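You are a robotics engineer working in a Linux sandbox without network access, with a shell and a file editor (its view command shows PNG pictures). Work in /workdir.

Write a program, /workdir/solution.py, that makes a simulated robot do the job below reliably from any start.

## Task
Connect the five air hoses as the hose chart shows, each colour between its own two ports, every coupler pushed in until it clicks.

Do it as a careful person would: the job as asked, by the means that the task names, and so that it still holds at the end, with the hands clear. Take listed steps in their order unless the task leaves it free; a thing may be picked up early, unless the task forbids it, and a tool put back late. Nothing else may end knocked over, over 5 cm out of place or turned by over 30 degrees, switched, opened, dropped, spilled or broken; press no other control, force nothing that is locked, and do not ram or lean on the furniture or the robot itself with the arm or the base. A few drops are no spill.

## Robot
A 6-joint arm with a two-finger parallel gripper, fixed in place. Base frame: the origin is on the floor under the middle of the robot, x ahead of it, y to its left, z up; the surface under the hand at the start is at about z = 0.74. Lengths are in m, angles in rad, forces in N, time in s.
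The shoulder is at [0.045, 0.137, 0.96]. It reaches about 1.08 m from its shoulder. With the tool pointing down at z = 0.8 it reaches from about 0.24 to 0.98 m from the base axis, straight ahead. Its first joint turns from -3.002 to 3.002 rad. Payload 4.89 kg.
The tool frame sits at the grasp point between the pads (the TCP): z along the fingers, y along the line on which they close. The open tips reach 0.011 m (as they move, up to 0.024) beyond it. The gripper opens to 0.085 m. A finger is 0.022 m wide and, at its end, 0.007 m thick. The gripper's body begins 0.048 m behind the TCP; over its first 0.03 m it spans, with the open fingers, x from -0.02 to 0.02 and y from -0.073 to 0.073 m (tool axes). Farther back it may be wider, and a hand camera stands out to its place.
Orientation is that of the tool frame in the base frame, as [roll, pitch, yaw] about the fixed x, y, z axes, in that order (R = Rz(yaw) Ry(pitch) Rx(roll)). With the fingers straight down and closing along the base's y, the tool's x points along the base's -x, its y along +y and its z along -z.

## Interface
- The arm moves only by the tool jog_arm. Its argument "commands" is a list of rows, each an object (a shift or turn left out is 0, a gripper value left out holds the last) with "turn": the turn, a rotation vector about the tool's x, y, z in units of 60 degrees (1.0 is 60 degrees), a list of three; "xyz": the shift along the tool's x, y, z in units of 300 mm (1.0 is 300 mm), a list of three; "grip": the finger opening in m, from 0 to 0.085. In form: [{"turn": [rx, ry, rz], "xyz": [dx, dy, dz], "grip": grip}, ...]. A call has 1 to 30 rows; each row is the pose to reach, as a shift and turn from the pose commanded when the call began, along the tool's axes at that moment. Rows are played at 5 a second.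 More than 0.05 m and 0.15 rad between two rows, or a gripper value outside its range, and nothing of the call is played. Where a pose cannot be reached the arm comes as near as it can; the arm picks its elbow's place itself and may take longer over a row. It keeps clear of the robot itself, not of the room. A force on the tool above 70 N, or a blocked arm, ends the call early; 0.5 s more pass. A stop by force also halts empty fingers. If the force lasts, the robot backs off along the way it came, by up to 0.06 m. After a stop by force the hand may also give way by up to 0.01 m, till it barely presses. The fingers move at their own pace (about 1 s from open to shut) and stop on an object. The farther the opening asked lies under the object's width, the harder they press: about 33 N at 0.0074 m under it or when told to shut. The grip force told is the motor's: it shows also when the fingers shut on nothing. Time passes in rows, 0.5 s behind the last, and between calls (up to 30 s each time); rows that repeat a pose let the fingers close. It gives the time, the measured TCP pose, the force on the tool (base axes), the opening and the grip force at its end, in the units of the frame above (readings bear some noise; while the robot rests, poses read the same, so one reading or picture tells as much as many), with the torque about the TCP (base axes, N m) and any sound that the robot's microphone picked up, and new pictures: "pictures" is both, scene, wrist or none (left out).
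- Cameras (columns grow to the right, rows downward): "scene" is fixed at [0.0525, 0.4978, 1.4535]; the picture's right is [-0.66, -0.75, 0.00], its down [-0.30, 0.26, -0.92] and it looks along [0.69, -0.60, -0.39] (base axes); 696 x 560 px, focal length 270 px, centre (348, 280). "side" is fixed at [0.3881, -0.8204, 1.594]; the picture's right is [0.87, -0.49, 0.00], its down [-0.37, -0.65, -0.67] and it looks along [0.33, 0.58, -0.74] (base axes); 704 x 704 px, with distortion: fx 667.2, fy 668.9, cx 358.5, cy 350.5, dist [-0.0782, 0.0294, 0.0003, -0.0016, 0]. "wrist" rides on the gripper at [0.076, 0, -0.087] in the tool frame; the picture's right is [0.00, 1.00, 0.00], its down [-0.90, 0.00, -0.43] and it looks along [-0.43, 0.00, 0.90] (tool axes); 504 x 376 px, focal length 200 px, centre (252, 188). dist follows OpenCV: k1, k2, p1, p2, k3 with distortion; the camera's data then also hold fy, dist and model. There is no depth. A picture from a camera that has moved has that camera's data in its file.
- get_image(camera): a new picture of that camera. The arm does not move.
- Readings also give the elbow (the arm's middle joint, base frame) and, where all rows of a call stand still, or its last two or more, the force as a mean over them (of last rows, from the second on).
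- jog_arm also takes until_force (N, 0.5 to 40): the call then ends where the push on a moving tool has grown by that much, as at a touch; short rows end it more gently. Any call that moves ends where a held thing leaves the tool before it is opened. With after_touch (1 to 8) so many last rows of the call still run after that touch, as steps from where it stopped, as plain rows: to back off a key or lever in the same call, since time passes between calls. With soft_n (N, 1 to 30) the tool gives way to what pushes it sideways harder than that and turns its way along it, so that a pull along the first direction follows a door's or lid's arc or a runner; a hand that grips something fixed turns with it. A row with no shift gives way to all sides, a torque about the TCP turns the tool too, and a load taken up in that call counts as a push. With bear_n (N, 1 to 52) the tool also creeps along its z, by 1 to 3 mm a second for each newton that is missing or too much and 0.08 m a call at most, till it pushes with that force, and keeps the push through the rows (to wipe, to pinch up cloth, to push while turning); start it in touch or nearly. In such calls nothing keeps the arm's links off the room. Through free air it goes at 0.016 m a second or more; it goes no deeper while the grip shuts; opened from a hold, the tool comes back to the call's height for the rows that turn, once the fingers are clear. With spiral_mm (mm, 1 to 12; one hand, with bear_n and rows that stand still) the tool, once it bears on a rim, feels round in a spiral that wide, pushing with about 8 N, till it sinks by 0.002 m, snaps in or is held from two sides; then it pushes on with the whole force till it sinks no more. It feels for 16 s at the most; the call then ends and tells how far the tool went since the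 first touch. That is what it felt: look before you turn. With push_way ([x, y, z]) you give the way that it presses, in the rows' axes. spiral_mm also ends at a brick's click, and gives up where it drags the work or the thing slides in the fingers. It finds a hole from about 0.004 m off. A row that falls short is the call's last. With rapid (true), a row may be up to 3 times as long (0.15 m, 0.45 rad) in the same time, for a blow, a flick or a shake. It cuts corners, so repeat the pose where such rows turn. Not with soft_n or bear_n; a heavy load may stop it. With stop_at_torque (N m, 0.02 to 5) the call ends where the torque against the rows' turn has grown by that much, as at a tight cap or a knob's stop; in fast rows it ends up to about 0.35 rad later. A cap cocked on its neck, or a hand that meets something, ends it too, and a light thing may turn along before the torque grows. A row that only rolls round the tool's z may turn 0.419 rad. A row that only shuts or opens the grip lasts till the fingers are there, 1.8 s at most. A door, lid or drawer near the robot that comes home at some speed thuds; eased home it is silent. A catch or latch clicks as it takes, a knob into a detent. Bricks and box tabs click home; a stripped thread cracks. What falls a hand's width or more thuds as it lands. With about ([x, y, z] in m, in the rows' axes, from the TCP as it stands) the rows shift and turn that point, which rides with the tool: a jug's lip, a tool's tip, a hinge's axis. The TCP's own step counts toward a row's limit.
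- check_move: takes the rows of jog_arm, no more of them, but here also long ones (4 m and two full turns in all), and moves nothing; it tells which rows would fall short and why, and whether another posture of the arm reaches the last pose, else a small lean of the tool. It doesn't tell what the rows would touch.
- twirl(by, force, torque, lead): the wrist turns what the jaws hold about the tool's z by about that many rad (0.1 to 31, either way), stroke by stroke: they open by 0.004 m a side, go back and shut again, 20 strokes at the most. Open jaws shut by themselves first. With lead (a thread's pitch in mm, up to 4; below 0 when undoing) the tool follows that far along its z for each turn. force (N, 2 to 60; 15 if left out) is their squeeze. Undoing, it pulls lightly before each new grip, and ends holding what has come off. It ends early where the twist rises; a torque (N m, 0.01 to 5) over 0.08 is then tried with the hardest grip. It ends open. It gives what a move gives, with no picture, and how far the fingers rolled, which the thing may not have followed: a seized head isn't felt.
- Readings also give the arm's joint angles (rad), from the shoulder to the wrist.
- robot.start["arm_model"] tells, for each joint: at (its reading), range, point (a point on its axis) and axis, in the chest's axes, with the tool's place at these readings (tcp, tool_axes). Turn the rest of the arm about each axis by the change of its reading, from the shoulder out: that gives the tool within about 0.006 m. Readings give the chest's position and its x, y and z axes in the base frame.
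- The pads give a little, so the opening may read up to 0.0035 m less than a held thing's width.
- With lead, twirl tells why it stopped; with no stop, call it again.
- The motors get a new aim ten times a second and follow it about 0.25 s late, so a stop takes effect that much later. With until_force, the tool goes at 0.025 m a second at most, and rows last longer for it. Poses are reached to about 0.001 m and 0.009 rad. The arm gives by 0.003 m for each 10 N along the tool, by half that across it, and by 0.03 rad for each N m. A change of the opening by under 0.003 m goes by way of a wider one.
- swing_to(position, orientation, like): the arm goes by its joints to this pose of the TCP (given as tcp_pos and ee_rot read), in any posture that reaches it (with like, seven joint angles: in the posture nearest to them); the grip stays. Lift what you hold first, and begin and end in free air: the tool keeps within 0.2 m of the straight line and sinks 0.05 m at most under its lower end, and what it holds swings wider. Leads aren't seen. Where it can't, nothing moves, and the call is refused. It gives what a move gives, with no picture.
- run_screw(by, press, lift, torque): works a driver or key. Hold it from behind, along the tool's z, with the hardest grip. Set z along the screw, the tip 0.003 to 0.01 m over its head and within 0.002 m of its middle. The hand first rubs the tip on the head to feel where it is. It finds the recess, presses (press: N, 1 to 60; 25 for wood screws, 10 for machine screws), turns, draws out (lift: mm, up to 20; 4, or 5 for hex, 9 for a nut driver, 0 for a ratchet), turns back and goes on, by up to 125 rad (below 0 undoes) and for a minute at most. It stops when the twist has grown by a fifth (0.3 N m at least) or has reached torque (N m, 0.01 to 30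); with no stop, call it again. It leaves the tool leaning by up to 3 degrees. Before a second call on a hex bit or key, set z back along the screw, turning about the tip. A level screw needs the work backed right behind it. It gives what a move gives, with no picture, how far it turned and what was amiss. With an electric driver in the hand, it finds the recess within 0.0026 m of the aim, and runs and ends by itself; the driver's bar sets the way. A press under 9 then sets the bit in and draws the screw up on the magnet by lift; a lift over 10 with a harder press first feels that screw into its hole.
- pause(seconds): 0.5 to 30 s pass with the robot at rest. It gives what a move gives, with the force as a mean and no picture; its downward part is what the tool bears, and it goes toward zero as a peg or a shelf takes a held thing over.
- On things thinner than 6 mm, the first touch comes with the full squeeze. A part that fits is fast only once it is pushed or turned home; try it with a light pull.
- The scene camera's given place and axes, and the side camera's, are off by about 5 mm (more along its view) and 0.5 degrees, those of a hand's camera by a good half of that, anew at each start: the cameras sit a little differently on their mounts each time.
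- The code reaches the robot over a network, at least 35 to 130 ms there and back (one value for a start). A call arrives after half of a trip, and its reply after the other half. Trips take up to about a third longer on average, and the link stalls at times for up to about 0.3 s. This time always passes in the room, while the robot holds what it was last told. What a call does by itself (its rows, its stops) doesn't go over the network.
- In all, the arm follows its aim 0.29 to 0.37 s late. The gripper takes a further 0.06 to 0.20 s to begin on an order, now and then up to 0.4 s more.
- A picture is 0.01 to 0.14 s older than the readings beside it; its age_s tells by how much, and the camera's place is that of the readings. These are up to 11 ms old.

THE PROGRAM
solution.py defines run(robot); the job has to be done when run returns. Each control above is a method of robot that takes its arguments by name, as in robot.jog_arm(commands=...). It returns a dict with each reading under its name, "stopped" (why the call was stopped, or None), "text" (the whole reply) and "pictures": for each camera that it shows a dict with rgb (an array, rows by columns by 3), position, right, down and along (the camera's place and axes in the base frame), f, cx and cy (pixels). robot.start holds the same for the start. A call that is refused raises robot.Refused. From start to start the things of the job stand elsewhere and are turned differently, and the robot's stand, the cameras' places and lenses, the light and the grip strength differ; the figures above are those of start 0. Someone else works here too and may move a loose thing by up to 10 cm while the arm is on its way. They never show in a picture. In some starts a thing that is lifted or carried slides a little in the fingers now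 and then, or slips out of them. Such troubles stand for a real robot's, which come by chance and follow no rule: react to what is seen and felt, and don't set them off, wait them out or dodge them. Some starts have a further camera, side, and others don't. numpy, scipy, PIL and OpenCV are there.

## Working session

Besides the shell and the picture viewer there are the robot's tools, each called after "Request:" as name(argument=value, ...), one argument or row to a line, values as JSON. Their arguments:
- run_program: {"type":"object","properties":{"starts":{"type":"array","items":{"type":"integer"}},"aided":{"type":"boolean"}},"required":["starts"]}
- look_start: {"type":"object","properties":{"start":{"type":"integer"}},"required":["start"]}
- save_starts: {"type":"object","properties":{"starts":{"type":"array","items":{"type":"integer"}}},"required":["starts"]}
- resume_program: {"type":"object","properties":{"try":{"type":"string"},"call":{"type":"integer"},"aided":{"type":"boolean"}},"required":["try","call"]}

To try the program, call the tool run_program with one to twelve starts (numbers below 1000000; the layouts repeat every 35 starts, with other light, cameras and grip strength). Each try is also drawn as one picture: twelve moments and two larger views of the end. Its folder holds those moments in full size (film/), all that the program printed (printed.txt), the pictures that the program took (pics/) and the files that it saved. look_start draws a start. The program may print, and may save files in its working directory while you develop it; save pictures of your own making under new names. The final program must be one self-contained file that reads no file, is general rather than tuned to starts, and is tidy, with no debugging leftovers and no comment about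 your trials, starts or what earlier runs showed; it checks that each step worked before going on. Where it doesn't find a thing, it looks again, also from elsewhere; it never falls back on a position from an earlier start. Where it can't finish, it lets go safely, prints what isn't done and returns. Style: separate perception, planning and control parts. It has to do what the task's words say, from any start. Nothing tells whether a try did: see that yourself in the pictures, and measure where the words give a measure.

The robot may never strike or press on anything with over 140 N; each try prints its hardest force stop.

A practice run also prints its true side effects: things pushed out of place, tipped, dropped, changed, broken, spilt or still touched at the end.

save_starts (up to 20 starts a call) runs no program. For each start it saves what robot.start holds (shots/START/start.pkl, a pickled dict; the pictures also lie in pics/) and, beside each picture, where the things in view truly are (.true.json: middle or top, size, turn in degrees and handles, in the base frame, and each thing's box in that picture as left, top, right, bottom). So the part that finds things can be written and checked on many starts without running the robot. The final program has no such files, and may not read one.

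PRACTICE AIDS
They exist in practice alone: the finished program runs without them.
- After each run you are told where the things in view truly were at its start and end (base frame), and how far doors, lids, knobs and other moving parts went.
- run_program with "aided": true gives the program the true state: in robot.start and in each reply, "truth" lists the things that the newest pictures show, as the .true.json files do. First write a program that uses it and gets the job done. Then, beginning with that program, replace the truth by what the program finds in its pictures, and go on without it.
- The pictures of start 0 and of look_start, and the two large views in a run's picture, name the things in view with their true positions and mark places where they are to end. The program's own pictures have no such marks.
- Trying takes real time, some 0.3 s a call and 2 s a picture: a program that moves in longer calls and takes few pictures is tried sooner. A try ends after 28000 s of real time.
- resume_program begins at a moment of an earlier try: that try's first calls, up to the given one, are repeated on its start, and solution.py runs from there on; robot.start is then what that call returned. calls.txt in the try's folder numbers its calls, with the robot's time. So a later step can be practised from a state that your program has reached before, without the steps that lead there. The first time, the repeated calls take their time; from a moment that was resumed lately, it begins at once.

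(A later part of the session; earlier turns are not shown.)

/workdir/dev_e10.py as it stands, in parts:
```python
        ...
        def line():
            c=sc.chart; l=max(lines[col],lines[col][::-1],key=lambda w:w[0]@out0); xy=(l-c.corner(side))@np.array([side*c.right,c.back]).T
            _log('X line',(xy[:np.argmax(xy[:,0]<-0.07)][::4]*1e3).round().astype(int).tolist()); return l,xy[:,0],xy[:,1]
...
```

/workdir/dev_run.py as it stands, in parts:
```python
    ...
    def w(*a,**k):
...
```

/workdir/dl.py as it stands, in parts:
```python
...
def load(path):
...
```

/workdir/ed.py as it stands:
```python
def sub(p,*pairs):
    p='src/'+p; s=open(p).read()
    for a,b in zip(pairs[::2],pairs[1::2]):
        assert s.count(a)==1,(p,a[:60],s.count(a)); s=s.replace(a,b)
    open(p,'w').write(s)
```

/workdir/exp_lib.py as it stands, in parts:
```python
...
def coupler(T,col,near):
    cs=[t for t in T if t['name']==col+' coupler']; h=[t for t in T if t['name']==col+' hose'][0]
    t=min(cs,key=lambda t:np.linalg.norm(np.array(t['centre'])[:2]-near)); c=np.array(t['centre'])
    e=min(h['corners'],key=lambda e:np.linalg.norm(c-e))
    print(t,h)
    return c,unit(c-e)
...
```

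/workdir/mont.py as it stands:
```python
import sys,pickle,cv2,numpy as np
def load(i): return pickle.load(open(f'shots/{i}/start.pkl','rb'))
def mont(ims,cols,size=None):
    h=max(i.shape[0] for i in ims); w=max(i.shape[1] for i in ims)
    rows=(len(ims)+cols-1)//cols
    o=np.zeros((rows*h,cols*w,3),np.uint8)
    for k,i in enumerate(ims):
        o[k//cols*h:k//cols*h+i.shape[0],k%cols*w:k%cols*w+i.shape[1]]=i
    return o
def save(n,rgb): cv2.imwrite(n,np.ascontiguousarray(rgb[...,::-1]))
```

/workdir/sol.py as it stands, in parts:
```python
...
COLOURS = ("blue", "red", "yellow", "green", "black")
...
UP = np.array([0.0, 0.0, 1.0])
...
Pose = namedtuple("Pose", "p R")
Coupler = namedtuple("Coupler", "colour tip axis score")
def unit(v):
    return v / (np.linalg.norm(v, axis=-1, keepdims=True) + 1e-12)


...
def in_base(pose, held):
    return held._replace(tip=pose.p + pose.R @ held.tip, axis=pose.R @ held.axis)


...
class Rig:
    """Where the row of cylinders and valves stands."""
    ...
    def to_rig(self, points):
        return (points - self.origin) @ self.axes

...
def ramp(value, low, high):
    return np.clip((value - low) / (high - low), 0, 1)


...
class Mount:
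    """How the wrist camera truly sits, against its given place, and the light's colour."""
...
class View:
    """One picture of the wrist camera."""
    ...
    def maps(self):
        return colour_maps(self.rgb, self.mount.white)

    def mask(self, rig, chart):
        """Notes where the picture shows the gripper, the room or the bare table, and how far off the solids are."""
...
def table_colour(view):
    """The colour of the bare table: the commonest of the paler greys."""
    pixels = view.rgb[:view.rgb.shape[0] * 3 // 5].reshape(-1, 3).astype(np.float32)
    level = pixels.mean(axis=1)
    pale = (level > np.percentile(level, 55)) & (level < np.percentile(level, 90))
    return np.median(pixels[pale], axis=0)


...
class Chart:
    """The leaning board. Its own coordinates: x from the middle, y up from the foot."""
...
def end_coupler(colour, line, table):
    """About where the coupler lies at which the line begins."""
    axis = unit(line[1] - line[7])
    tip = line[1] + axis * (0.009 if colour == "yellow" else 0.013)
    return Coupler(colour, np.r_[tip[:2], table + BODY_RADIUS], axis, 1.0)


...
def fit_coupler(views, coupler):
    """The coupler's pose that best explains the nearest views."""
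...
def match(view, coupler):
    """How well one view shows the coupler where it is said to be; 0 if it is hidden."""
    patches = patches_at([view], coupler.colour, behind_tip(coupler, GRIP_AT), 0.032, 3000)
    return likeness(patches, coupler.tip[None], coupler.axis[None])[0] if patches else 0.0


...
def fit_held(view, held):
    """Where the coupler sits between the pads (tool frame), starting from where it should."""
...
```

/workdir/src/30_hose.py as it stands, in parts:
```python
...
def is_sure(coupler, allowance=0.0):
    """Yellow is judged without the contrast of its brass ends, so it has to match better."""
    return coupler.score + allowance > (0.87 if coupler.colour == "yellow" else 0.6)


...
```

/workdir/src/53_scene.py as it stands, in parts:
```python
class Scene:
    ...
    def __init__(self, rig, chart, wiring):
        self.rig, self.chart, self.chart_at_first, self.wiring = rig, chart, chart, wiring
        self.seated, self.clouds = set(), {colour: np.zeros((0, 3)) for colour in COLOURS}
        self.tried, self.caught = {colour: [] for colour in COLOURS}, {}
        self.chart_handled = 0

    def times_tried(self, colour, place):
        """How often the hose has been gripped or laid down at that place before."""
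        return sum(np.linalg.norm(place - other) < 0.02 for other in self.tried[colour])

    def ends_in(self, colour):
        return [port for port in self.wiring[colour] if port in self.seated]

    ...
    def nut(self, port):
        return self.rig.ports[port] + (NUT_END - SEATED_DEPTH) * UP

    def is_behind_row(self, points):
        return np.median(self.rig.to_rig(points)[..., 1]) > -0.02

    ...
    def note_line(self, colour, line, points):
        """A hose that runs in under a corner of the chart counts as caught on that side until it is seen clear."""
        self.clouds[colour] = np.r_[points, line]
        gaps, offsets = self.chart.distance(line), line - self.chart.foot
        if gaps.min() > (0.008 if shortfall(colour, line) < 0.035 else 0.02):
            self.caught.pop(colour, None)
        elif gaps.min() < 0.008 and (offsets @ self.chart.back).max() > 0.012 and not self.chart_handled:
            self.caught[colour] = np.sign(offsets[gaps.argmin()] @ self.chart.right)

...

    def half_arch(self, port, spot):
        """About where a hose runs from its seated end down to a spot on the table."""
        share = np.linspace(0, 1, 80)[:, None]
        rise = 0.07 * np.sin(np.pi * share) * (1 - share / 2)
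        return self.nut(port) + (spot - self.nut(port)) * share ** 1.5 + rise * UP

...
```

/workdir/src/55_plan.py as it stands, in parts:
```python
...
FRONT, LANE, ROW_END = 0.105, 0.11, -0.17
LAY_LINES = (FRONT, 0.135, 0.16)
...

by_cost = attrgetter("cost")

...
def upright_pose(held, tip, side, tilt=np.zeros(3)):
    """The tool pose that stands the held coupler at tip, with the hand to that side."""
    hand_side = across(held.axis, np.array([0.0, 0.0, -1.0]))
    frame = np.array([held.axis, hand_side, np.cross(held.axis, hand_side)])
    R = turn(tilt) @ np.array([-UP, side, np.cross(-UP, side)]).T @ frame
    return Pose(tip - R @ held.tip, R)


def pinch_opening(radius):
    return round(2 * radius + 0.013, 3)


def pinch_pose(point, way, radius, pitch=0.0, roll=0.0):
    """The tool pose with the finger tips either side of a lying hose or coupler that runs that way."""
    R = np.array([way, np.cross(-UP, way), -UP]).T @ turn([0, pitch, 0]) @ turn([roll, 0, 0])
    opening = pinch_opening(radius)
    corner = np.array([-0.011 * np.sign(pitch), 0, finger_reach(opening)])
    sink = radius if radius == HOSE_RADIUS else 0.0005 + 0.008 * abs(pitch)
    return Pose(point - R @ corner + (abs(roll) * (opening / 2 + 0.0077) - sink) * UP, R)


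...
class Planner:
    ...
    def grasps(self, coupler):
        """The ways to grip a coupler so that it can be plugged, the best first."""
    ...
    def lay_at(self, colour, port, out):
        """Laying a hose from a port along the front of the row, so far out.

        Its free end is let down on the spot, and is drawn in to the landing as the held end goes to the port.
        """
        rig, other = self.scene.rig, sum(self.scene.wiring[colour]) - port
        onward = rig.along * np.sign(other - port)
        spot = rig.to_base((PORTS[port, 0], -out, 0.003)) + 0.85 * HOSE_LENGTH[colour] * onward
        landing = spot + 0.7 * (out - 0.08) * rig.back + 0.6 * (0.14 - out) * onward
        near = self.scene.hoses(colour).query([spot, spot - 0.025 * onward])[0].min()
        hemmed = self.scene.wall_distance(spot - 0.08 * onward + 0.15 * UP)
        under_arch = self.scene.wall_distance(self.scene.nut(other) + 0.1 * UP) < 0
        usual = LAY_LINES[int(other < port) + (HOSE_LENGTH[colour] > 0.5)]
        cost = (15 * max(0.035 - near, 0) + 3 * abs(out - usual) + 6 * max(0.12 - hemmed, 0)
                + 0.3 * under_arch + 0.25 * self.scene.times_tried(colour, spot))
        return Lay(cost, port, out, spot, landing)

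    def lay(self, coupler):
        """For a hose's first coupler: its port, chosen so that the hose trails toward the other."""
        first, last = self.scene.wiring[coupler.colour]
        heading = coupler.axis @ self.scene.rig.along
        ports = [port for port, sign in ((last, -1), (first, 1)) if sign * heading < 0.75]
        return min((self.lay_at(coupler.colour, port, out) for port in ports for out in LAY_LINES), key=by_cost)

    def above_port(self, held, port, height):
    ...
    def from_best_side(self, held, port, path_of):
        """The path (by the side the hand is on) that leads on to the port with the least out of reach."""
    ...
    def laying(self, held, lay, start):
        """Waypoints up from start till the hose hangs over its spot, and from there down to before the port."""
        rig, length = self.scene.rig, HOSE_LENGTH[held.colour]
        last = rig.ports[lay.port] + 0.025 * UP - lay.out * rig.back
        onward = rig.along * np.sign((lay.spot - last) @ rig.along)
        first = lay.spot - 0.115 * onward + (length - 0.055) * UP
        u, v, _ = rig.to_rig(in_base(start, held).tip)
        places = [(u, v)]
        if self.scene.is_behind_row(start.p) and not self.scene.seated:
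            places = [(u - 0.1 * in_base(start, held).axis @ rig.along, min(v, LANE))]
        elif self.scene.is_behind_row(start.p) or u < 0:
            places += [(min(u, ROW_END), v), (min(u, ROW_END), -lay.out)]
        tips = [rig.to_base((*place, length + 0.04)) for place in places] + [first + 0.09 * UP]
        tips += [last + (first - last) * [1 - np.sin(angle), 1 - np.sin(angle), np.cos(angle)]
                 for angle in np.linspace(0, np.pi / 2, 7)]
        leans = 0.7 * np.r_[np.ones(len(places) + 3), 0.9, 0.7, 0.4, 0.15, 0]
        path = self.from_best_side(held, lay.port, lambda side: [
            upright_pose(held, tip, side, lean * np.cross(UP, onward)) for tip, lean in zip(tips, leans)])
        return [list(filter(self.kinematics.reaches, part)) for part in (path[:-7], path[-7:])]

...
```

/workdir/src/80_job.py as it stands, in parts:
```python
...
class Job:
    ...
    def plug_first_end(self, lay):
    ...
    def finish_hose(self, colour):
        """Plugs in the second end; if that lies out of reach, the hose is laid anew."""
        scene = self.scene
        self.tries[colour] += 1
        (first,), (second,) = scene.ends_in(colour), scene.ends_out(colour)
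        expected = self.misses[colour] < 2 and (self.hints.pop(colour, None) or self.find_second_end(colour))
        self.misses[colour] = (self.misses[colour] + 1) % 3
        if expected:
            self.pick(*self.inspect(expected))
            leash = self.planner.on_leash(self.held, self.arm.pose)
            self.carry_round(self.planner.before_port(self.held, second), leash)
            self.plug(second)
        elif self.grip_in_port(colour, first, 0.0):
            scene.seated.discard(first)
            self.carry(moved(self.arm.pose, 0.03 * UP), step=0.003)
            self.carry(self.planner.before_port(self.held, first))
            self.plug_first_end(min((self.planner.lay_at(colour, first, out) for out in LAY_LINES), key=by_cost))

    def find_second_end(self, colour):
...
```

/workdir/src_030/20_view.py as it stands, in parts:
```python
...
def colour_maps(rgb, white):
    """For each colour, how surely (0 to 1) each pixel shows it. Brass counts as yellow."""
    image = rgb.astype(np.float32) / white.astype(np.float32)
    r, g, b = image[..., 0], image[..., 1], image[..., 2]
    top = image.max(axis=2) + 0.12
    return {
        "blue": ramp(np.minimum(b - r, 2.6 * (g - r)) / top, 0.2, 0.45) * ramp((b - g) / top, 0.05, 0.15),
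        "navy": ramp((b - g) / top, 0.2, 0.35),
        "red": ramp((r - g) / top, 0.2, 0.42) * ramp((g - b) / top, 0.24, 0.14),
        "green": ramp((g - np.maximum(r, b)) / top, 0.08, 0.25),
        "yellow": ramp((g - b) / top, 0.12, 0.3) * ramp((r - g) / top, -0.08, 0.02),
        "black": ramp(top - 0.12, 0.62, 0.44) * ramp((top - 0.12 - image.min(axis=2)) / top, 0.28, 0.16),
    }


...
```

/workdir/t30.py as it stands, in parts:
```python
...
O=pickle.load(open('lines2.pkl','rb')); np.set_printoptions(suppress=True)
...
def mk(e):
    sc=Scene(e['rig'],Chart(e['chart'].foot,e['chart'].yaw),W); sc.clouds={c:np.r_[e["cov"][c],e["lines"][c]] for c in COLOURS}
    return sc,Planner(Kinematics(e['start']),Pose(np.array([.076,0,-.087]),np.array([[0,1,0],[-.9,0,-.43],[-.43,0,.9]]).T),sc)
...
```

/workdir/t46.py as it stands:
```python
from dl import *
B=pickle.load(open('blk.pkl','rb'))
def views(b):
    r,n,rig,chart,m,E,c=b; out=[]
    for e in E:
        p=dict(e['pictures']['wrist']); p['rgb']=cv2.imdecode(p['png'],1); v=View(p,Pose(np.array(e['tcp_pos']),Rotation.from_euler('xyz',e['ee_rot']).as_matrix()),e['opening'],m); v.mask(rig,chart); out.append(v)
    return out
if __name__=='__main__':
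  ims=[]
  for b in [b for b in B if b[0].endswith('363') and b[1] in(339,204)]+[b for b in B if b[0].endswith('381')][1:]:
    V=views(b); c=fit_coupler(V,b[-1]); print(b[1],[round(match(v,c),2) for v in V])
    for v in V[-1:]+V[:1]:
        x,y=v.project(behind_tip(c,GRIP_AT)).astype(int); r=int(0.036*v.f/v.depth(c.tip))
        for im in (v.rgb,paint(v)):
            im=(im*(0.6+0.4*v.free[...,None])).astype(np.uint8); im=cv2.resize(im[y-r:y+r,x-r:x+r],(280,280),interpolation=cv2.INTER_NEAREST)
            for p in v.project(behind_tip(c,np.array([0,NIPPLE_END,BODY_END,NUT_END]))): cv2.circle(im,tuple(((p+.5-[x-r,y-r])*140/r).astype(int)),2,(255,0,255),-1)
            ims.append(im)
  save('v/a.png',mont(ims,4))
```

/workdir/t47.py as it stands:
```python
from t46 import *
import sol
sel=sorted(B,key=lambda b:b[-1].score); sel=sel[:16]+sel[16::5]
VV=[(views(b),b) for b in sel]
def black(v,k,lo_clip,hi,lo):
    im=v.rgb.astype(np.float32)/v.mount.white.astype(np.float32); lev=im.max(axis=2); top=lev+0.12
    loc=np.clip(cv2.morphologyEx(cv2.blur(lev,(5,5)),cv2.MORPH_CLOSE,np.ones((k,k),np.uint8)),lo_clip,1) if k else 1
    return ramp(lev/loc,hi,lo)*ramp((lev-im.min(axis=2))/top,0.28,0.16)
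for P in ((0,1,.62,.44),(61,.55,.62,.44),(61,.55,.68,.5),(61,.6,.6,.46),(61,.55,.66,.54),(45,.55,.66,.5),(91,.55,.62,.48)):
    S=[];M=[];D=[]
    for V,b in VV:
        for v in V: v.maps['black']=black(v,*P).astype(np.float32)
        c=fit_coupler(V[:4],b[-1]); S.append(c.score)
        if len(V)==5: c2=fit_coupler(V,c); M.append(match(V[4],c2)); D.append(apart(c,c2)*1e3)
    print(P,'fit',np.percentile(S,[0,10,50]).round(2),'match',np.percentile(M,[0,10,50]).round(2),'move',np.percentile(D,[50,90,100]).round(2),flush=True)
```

```bash
cd /workdir && python - <<'E'
s=open('t47.py').read()
s=s.replace("sel=sel[:16]+sel[16::5]","sel=sel[:9]+[b for b in B if b[0][-3:] in('381','337','299','324')][1::2]")
s=s[:s.index('for P in')]+'''for P in ((0,1,.62,.44),(0,1,.52,.38),(45,.5,.58,.46),(35,.5,.6,.48),(45,.5,.54,.42),(35,.4,.66,.54),(27,.4,.66,.54)):
    S=[];M=[]
    for V,b in VV:
        for v in V: v.maps['black']=black(v,*P).astype(np.float32)
        c=fit_coupler(V[:4],b[-1]); S.append(c.score)
        if len(V)==5: M.append(match(V[4],c))
    print(P,(np.array(S)*100).astype(int),(np.array(M)*100).astype(int),flush=True)
'''
open('t48.py','w').write(s)
E
python t48.py
```

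```text
(0, 1, 0.62, 0.44) [63 64 63 67 69 68 69 72 71 85 84 79 81] [41 53 44 66 72 64 63 66 90 87 78 86]
(0, 1, 0.52, 0.38) [64 66 63 70 70 75 77 71 72 87 87 78 81] [44 60 46 75 79 76 70 72 87 84 80 79]
(45, 0.5, 0.58, 0.46) [64 66 62 70 69 78 80 72 71 87 85 78 82] [56 72 55 76 80 79 74 72 89 82 79 78]
(35, 0.5, 0.6, 0.48) [65 66 62 70 69 79 80 72 72 87 85 77 82] [58 69 56 80 80 78 69 72 88 82 83 80]
(45, 0.5, 0.54, 0.42) [64 66 61 71 70 79 81 71 71 87 86 78 82] [58 73 56 79 81 78 74 71 83 78 83 73]
(35, 0.4, 0.66, 0.54) [64 63 63 67 68 76 77 71 70 85 83 76 81] [52 68 50 76 77 78 71 71 90 87 77 87]
(27, 0.4, 0.66, 0.54) [66 62 61 68 70 77 79 70 68 86 84 77 81] [59 68 58 81 80 76 66 63 90 80 71 82]
```

```bash
cd /workdir && cat > t49.py <<'E'
from dl import *
import glob,re
H=[]
for r in sorted(glob.glob('runs/03[01]_*')):
    D=pickle.load(open(r+'/log.pkl','rb')); o,y,sh,tw=pickle.load(open(r+'/cal.pkl','rb')); rig=Rig(o,y); chart=Chart(*pickle.load(open(r+'/chart.pkl','rb')))
    m=Mount(); m.shift,m.twist=sh,tw
    def V(e):
        p=dict(e['pictures']['wrist']); p['rgb']=cv2.imdecode(p['png'],1); return View(p,Pose(np.array(e['tcp_pos']),Rotation.from_euler('xyz',e['ee_rot']).as_matrix()),e['opening'],m)
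    W=[e for e in D['log'] if 'wrist' in e['pictures']]; m.white=table_colour(V(W[0]))
    for l in [l for l in open(r+'/log.txt') if 'PLUG black' in l][-1:]:
        k=re.search(r'C\(black \[([^\]]*)\] \[([^\]]*)\]',l); f=lambda s:np.array([float(x) for x in s.split()]); n=int(l.split()[0])
        e=next(e for e in W if e['call']>n and e['tag']=='check_hold'); v=V(e); v.mask(rig,chart); H.append((v,Coupler('black',f(k[1])*1e-3,unit(rig.axes@f(k[2])*[1,0,1]),1)))
def black(v,k,lo_clip,hi,lo):
    im=v.rgb.astype(np.float32)/v.mount.white.astype(np.float32); lev=im.max(axis=2); top=lev+0.12
    loc=np.clip(cv2.morphologyEx(cv2.blur(lev,(5,5)),cv2.MORPH_CLOSE,np.ones((k,k),np.uint8)),lo_clip,1) if k else 1
    return ramp(lev/loc,hi,lo)*ramp((lev-im.min(axis=2))/top,0.28,0.16)
for P in ((0,1,.62,.44),(41,.5,.58,.46),(41,.65,.58,.46)):
    S=[];D=[]
    for v,h in H:
        v.maps['black']=black(v,*P).astype(np.float32); c=fit_held(v,h); S.append(c.score); D.append(np.linalg.norm(c.tip-h.tip)*1e3)
    print(P,np.sort(np.array(S)*100).astype(int)[[0,1,2,4,12]],np.percentile(D,[50,90,100]).round(1))
E
python t49.py; sed -i 's/^for P in.*/for P in ((41,.65,.58,.46),):/' t48.py; python t48.py
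```

```text
(0, 1, 0.62, 0.44) [83 87 88 89 92] [1.7 2.9 4.1]
(41, 0.5, 0.58, 0.46) [81 87 88 89 91] [1.8 3.1 4.2]
(41, 0.65, 0.58, 0.46) [81 87 88 89 91] [1.8 3.1 4.2]
(41, 0.65, 0.58, 0.46) [65 66 62 70 69 78 80 72 71 87 85 78 82] [55 71 53 78 81 79 74 72 86 81 82 77]
```

```bash
cd /workdir && python - <<'E'
from ed import sub
sub('20_view.py','''    """For each colour, how surely (0 to 1) each pixel shows it. Brass counts as yellow."""
''','''    """For each colour, how surely (0 to 1) each pixel shows it.

    Brass counts as yellow. Black is judged against the brightness round it, so that shade doesn't count.
    """
''','''    top = image.max(axis=2) + 0.12
''','''    level = image.max(axis=2)
    around = cv2.morphologyEx(cv2.blur(level, (5, 5)), cv2.MORPH_CLOSE, np.ones((41, 41), np.uint8))
    top = level + 0.12
''','''ramp(top - 0.12, 0.62, 0.44) * ramp((top - 0.12 - image.min(axis=2)) / top, 0.28, 0.16)''',
'''ramp(level / np.clip(around, 0.62, 1), 0.58, 0.46) * ramp((level - image.min(axis=2)) / top, 0.28, 0.16)''')
sub('30_hose.py','''    """Yellow is judged without the contrast of its brass ends, so it has to match better."""
    return coupler.score + allowance > (0.87 if coupler.colour == "yellow" else 0.6)''','''    """Yellow has no contrast with its brass ends, so it has to match better; black is blurred by its shadow."""
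    return coupler.score + allowance > {"yellow": 0.87, "black": 0.53}.get(coupler.colour, 0.6)''')
sub('55_plan.py','''else 0.0005 + 0.008 * abs(pitch)''','''else min(0.0005 + 0.008 * abs(pitch) + 0.02 * abs(roll), 0.0065)''')
E
./build.sh; grep -n "getcwd\|urandom\|random" dev_*.py | head -5; cat dev_e11.py | head -30; cat xl.sh; cat t38.py | head -20
```

```text
dev_e2.py:4:    rng=np.random.default_rng(int(abs(spy.start['pictures']['wrist']['position'][0]*1e6+spy.start['pictures']['wrist']['rgb'][:20].sum()))%100000)
dev_e2.py:24:        du,dv,tilt=[(0,s*a,0) for s in (-1,1) for a in (1,1.5,2,2.5,3.5)][rng.integers(10)] if rng.random()<0.6 else ((rng.choice([-2.5,-1.5,1.5,2.5]),0,0) if rng.random()<0.5 else (0,0,rng.choice([-8,-4,4,8])))
dev_e6.py:4:    arm=Arm(robot); K=arm.kinematics; out=[]; rng=np.random.default_rng(1)
dev_e6.py:7:        if rng.random()<0.65:
def patch():
    def stop(self,*a): _log('X free, done'); raise KeyboardInterrupt
    Job.begin_hose=stop
    Planner.fetch=stop
    _trace(Job,'push',False,False,before=lambda n,*a:(_tag(n),_log('PUSH',_f(a[0]))),after=_side)
    fh=Job.free_hose
    def free_hose(self,colour,line):
        J=Jam(self.planner,colour,line); n=np.argmax(J.x<-0.06)
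        _log('X line',colour,(np.c_[J.x,J.y][:n:4]*1e3).round().astype(int).tolist(),'corner',((J.corner-self.scene.chart_at_first.corner(self.scene.caught[colour]))@np.array([J.out,J.back]).T*1e3).round())
        return fh(self,colour,line)
    Job.free_hose=free_hose
#!/bin/bash
for d in runs/$1_start*; do grep -E "^[0-9]+ [0-9]+ X|Error" $d/log.txt | sed -E 's/^([0-9]+) [0-9]+ X/\1/; s/ +/ /g; s/\. / /g; s/\.\]/]/g' | cut -c1-${2:-100}; done
from t30 import *
o=[]
for k,e in O.items():
    rig=e['rig']; sc,P=mk(e); L={c:min(l,l[::-1],key=lambda w:rig.to_rig(w[0])[0]) for c,l in e['lines'].items()}
    T=P.fetch('yellow',L['yellow']); o.append(f"{k}:{f(T,L['yellow'])}/{T and round(T.cost,1)}")
print(*o)
```

```bash
cd /workdir && python - <<'E'
from ed import sub
sub('53_scene.py','''        self.tried, self.caught = {colour: [] for colour in COLOURS}, {}
''','''        self.tried, self.lying_ends, self.caught = {colour: [] for colour in COLOURS}, {}, {}
''','''        self.clouds[colour] = np.r_[points, line]
''','''        self.clouds[colour], self.lying_ends[colour] = np.r_[points, line], line[[3, -4]]
''','''    def half_arch(self''','''    def coupler_distance(self, point, without):
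        """The distance to the nearest coupler of another loose hose."""
        others = [ends for colour, ends in self.lying_ends.items() if colour != without and not self.ends_in(colour)]
        return np.min(np.linalg.norm(np.reshape(others, (-1, 3)) - point, axis=1), initial=1.0)

    def half_arch(self''')
sub('55_plan.py','''        cost = (15 * max(0.035 - near, 0) + 3 * abs(out - usual) + 6 * max(0.12 - hemmed, 0)
                + 0.3 * under_arch + 0.25 * self.scene.times_tried(colour, spot))
''','''        crowding = max(0.035 - near, 0) + max(0.08 - self.scene.coupler_distance(landing - 0.02 * onward, colour), 0)
        cost = (15 * crowding + 3 * abs(out - usual) + 6 * max(0.12 - hemmed, 0)
                + 0.3 * under_arch + 0.25 * self.scene.times_tried(colour, spot))
''',
'''        """For a hose's first coupler: its port, chosen so that the hose trails toward the other."""
        first, last = self.scene.wiring[coupler.colour]
        heading = coupler.axis @ self.scene.rig.along
        ports = [port for port, sign in ((last, -1), (first, 1)) if sign * heading < 0.75]
        return min((self.lay_at(coupler.colour, port, out) for port in ports for out in LAY_LINES), key=by_cost)
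''','''        """The best port and line for a hose's first coupler; by choice the hose trails toward the other port."""
        lays = []
        for port, onward, out in ((port, sign * self.scene.rig.along, out) for out in LAY_LINES
                                  for port, sign in zip(self.scene.wiring[coupler.colour], (1, -1))):
            lay = self.lay_at(coupler.colour, port, out)
            lays.append(lay._replace(cost=lay.cost + 0.45 * has_to_swing(coupler, onward)))
        return min(lays, key=by_cost)
''',
'''def pinch_opening(radius):''','''def has_to_swing(coupler, onward):
    """Whether a coupler's hose has to swing right round in order to be laid that way."""
    return coupler.axis @ onward > 0.75


def pinch_opening(radius):''',
'''        u, v, _ = rig.to_rig(in_base(start, held).tip)
        places = [(u, v)]
        if self.scene.is_behind_row(start.p) and not self.scene.seated:
            places = [(u - 0.1 * in_base(start, held).axis @ rig.along, min(v, LANE))]
''','''        coupler = in_base(start, held)
        u, v, _ = rig.to_rig(coupler.tip)
        places, swings = [(u, v)], has_to_swing(coupler, onward)
        if self.scene.is_behind_row(start.p) and not self.scene.seated:
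            places = [(u - PEEL * coupler.axis @ rig.along, min(v, LANE) - 0.05 * swings)]
''',
'''length + 0.04)) for place in places] + [first + 0.09 * UP]''','''length + 0.04 + HIGHER)) for place in places] + [first + (0.09 + HIGHER) * UP]''',
'''        leans = 0.7 * np.r_[np.ones(len(places) + 3), 0.9, 0.7, 0.4, 0.15, 0]
        path = self.from_best_side(held, lay.port, lambda side: [
            upright_pose(held, tip, side, lean * np.cross(UP, onward)) for tip, lean in zip(tips, leans)])
''','''        leans = 0.7 * np.outer(np.r_[np.ones(len(places) + 3), 0.9, 0.7, 0.4, 0.15, 0], onward)
        leans[0] = 0.7 * rig.back if swings else leans[0]
        path = self.from_best_side(held, lay.port, lambda side: [
            upright_pose(held, tip, side, np.cross(UP, lean)) for tip, lean in zip(tips, leans)])
''',
'''by_cost = attrgetter("cost")''','''PEEL, HIGHER = 0.1, 0.0
by_cost = attrgetter("cost")''')
sub('80_job.py','''            self.plug_first_end(min((self.planner.lay_at(colour, first, out) for out in LAY_LINES), key=by_cost))
''','''            trail = np.sign(second - first) * scene.rig.along
            self.plug_first_end(self.planner.lay(Coupler(colour, scene.nut(first), -trail, 1.0)))
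''')
E
./build.sh; cat > t41.py <<'E'
from t30 import *
for k,e in O.items():
    rig=e['rig']; sc,P=mk(e); o=[k]
    for c in ('red','yellow'): sc.clouds[c]=np.zeros((0,3))
    sc.lying_ends={c:e['lines'][c][[3,-4]] for c in ('blue','green','black')}
    for col in ('black','blue'):
        L=min(e['lines'][col],e['lines'][col][::-1],key=lambda w:rig.to_rig(w[0])[0]); C=[end_coupler(col,l,rig.table) for l in (L,L[::-1])]; G=[min([x.cost for x in P.grasps(c)]+[9]) for c in C]
        for g,c in zip(G,C):
            l=P.lay(c); o+=[f'g{g:.1f}+{l.cost:.1f}p{l.port}/{l.out*1e3:.0f}']
        sc.seated|=set(W[col]); o+=['|']
    print(*o,flush=True)
E
python t41.py
```

```text
0 g0.1+0.0p7/105 g9.0+0.5p7/105 | g0.2+0.2p2/160 g9.0+0.0p3/135 |
1 g0.0+0.0p7/105 g0.0+0.5p7/105 | g0.0+0.2p2/160 g0.1+0.0p3/135 |
2 g0.0+0.0p7/105 g0.0+0.2p9/160 | g0.0+0.3p2/160 g9.0+0.0p3/135 |
3 g0.0+0.0p7/105 g0.0+0.5p7/105 | g0.0+0.1p2/105 g9.0+0.0p3/135 |
4 g0.1+0.0p7/105 g0.0+0.3p9/135 | g0.0+0.1p2/105 g1.2+0.0p3/135 |
5 g0.0+0.0p7/105 g0.7+0.1p9/135 | g0.0+0.3p2/105 g0.2+0.0p3/135 |
6 g0.0+0.0p7/105 g0.0+0.2p9/135 | g0.0+0.2p2/160 g0.0+0.0p3/135 |
7 g0.0+0.0p7/105 g0.0+0.5p7/105 | g0.0+0.2p2/160 g9.0+0.0p3/135 |
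8 g0.0+0.0p7/105 g0.0+0.5p7/105 | g0.0+0.3p2/105 g9.0+0.0p3/135 |
9 g0.0+0.0p7/105 g0.0+0.1p9/160 | g0.0+0.3p2/160 g0.7+0.0p3/135 |
10 g0.0+0.5p7/160 g0.1+0.4p9/160 | g0.0+0.1p2/135 g9.0+0.0p3/135 |
11 g0.0+0.0p7/105 g0.0+0.1p9/160 | g0.0+0.1p2/135 g9.0+0.0p3/135 |
12 g9.0+0.0p7/105 g0.0+0.1p9/160 | g0.0+0.1p2/105 g0.8+0.0p3/135 |
13 g9.0+0.1p7/105 g0.0+0.6p7/105 | g0.0+0.1p2/135 g0.8+0.0p3/135 |
14 g0.0+0.0p7/105 g0.1+0.5p7/105 | g0.0+0.2p2/160 g9.0+0.1p3/105 |
15 g0.6+0.3p7/105 g0.0+0.8p7/105 | g0.0+0.1p2/135 g0.0+0.0p3/135 |
16 g0.0+0.0p7/105 g0.0+0.5p7/105 | g0.1+0.2p2/160 g0.2+0.0p3/135 |
17 g0.0+0.0p7/105 g0.0+0.5p7/105 | g0.0+0.1p2/105 g0.2+0.0p3/135 |
18 g0.0+0.0p7/105 g0.0+0.3p9/135 | g0.0+0.2p2/160 g0.3+0.0p3/135 |
19 g0.0+0.1p7/105 g0.0+0.6p7/105 | g0.0+0.2p2/160 g9.0+0.0p3/135 |
20 g0.0+0.4p7/105 g0.0+0.9p9/160 | g0.0+0.2p2/160 g9.0+0.0p3/135 |
21 g0.0+0.0p7/105 g0.0+0.5p7/105 | g0.0+0.2p2/160 g0.1+0.0p3/135 |
22 g0.0+0.0p7/105 g0.0+0.5p7/105 | g0.0+0.3p2/160 g0.0+0.0p3/135 |
23 g0.0+0.0p7/105 g0.0+0.5p7/105 | g0.2+0.1p2/135 g9.0+0.0p3/135 |
24 g0.0+0.0p7/105 g0.0+0.4p9/160 | g0.0+0.2p2/160 g9.0+0.0p3/135 |
25 g0.0+0.0p7/105 g0.0+0.5p7/105 | g0.0+0.1p2/135 g0.0+0.0p3/135 |
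26 g0.0+0.0p7/105 g0.0+0.1p9/160 | g0.0+0.2p2/160 g0.9+0.0p3/135 |
27 g9.0+0.0p7/105 g0.0+0.1p9/135 | g0.2+0.1p2/105 g1.0+0.0p3/135 |
28 g0.0+0.0p7/105 g0.0+0.4p9/135 | g0.0+0.3p2/160 g0.7+0.0p3/135 |
30 g0.0+0.0p7/105 g0.0+0.1p9/160 | g0.0+0.1p2/135 g0.7+0.0p3/135 |
31 g0.0+0.0p7/105 g0.0+0.4p9/105 | g0.6+0.2p2/105 g9.0+0.0p3/135 |
33 g0.3+0.0p7/105 g0.0+0.3p9/105 | g0.0+0.1p2/105 g0.9+0.2p3/105 |
```

```bash
cd /workdir; wc -l src/*; cat build.sh; cat dev_run.py; cat ed.py
```

```text
   148 src/10_head.py
    26 src/15_hand.py
   188 src/20_view.py
    88 src/25_chart.py
    85 src/28_trace.py
   236 src/30_hose.py
    84 src/50_kin.py
    80 src/53_scene.py
   521 src/55_plan.py
    99 src/70_arm.py
   475 src/80_job.py
  2030 total
#!/bin/bash
# build.sh [dev tail]: solution.py = src parts (+ dev tail)
cat src/*.py > sol.py
cat sol.py $@ > solution.py

np.set_printoptions(suppress=True)
import time as _t, traceback as _tb, sys as _sys
def _f(x):
    if isinstance(x,Coupler): return f'C({x.colour} {_f(_R(x.tip)*1e3,)} {np.round(_D(x.axis),2)} {x.score:.2f})'
    if isinstance(x,Grasp): return f'G({x.cost:.2f} w{x.opening} z{np.round(_D(x.pose.R[:,2]),2)} yz{x.pose.R[2,1]:.2f})'
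    if isinstance(x,Lay): return f'L({x.cost:.2f} p{x.port} {_f(_R(x.spot)*1e3)})'
    if isinstance(x,Tow): return f'T({x.colour} {x.cost:.2f} r{x.radius} {_f(_R(x.point)*1e3)} z{x.pose.R[2,2]:.2f} to {_f(x.path[-1])})'
    if isinstance(x,Pose): return f'P({_f(_R(x.p)*1e3)})'
    if isinstance(x,View): return 'V'
    if isinstance(x,np.ndarray): return str(np.round(x,1 if np.abs(x).max(initial=0)>3 else 4)+0) if x.size<7 else f'arr{x.shape}'
    if isinstance(x,(list,tuple)): return '['+' '.join(map(_f,x[:4]))+(f' ..{len(x)}' if len(x)>4 else '')+']'
    if isinstance(x,float): return f'{x:.4f}'
    return str(x)[:90]
_J={}; _MAXSB=6; _MAXT=2000
def _R(p): return _J['job'].scene.rig.to_rig(p) if _J['job'].scene and np.linalg.norm(p)>0.2 else p
def _D(p): return p@_J['job'].scene.rig.axes if _J['job'].scene else p
def _log(*a): print(_J['spy'].n,f"{_J['spy'].last.get('t',0):.0f}",*a,file=_J['F'],flush=True)
def _trace(owner,name,args=True,result=True,before=None,after=None):
    g=owner[name] if isinstance(owner,dict) else getattr(owner,name)
    def w(*a,**k):
        b=a if isinstance(owner,dict) else a[1:]
        if before: before(name,*b)
        t=_t.process_time()
        try: r=g(*a,**k)
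        finally:
            if after: after(name,*b)
        dt=_t.process_time()-t
        if args or result: _log(name,_f(b) if args else '','->',_f(r) if result else '',f'{dt:.0f}s' if dt>2 else '')
        return r
    if isinstance(owner,dict): owner[name]=w
    else: setattr(owner,name,w)
def _tc(T,col):
    H=[t for t in T if t['name']==col+' hose']; out=[]
    for t in T:
        if t['name']==col+' coupler' and H:
            c=np.array(t['centre']); e=min(H[0]['corners'],key=lambda e:np.linalg.norm(c-e)); a=unit(c-e); out.append(Coupler(col,c+a*0.0195,a,1))
    return out
def _tag(name,*a): _J['spy'].tag=name
def _side(name,*a):
    s=_J['spy']; s.tag=name
    if 'side' in s.start['pictures']: s.get_image(camera='side')
def _state(name,*a):
    A=_J['job'].arm; _log('   ',name,_f(a),_f(A.pose),'F',np.round(_D(A.force),1),'open',A.opening,'clicks',A.clicks,str(A.stopped or '')[:60])
_run=run
def run(robot):
    spy=_J['spy']=Spy(robot); _J['F']=open('log.txt','w'); t0=_t.time()
    init=Job.__init__
    def new(self,r): _J['job']=self; init(self,r)
    Job.__init__=new
    G=globals()
    for n in ('survey','check_chart','pick','check_seats'): _trace(Job,n,False,False,_tag)
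    _trace(Job,'inspect',before=_tag); _trace(Job,'free_couplers',False); _trace(Job,'check_hold',False,True,before=_tag)
    _trace(Job,'tow',False,False,before=lambda n,*a:(_tag(n),_log('TOW',_f(a))),after=_side)
    _trace(Job,'lay_down',False,False,before=lambda n,*a:_log('LAY',_f(a)),after=_side)
    _trace(Job,'plug',False,False,before=lambda n,*a:_log('PLUG',_J['job'].held.colour,a[0],_f(_J['job'].held)),after=_side)
    _trace(Job,'grip_in_port'); _trace(Arm,'is_held_down',False)
    for n in ('fit_held','match','hose_offset'): _trace(G,n,False)
    _trace(G,'seat_lift')
    sv=Job.survey
    def survey(self):
        v,L=sv(self); sc=self.scene; m=lambda c:c.foot+0.0968*c.back; _log('chart',_f((m(sc.chart)-m(sc.chart_at_first))*1e3),round(np.degrees(sc.chart.yaw-sc.chart_at_first.yaw)),sc.caught); _log('lines',len(v),*[(c[:3],len(l)*5,*(_R(l[[0,-1]])[:,:2]*1e3).round().astype(int).tolist()) for c,l in L.items()]); return v,L
    Job.survey=survey
    for n in ('shift','set_grip','feel_in'): _trace(Arm,n,False,False,after=_state)
    _trace(Job,'carry',False,False,after=lambda n,*a:(_state(n),len(a)>2 and _side(n)))
    gr=Planner.grasps
    def grasps(self,c):
        r=gr(self,c); _log('grasps',_f(c),_f(r[:1])); return r
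    Planner.grasps=grasps
    ro=Planner.route
    def route(self,*a,**k):
        r=ro(self,*a,**k)
        if r is None or len(a)>3: _log('route',_f(a[:2]),_f(r))
        return r
    Planner.route=route
    fo=Arm.follow
    def follow(self,*a,**k):
        r=fo(self,*a,**k)
        if 'bear_n' in k or (self.stopped and k.get('until_force',12) in (12,18,15,10,25)): _log('FOLLOW','SPIRAL' if 'bear_n' in k else k,' | '.join(l for l in spy.last['text'].split('\n') if not l.startswith(('t:','tcp','ee_','joint','elbow','chest','wrist_t','grasp')))[:330])
        return r
    Arm.follow=follow
    rec=Job.recover; _J['sb']=0
    def recover(self):
        _log('SETBACK',_sys.exc_info()[1]); _side('setback'); rec(self); _J['sb']+=1
        if _J['sb']>=_MAXSB or spy.last['t']>_MAXT: raise KeyboardInterrupt
    Job.recover=recover
    if 'patch' in G: G['patch']()
    try: _run(spy)
    except KeyboardInterrupt: print('ABORT')
    except Exception: _log(_tb.format_exc()); print('CRASH')
    finally:
        _side('end'); _log('real',_t.time()-t0); sc=_J['job'].scene
        if sc: _pk.dump((sc.rig.origin,sc.rig.yaw,_J['job'].arm.mount.shift,_J['job'].arm.mount.twist),open('cal.pkl','wb')); _pk.dump((sc.chart.foot,sc.chart.yaw),open('chart.pkl','wb'))
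        spy.save()
def sub(p,*pairs):
    p='src/'+p; s=open(p).read()
    for a,b in zip(pairs[::2],pairs[1::2]):
        assert s.count(a)==1,(p,a[:60],s.count(a)); s=s.replace(a,b)
    open(p,'w').write(s)
```

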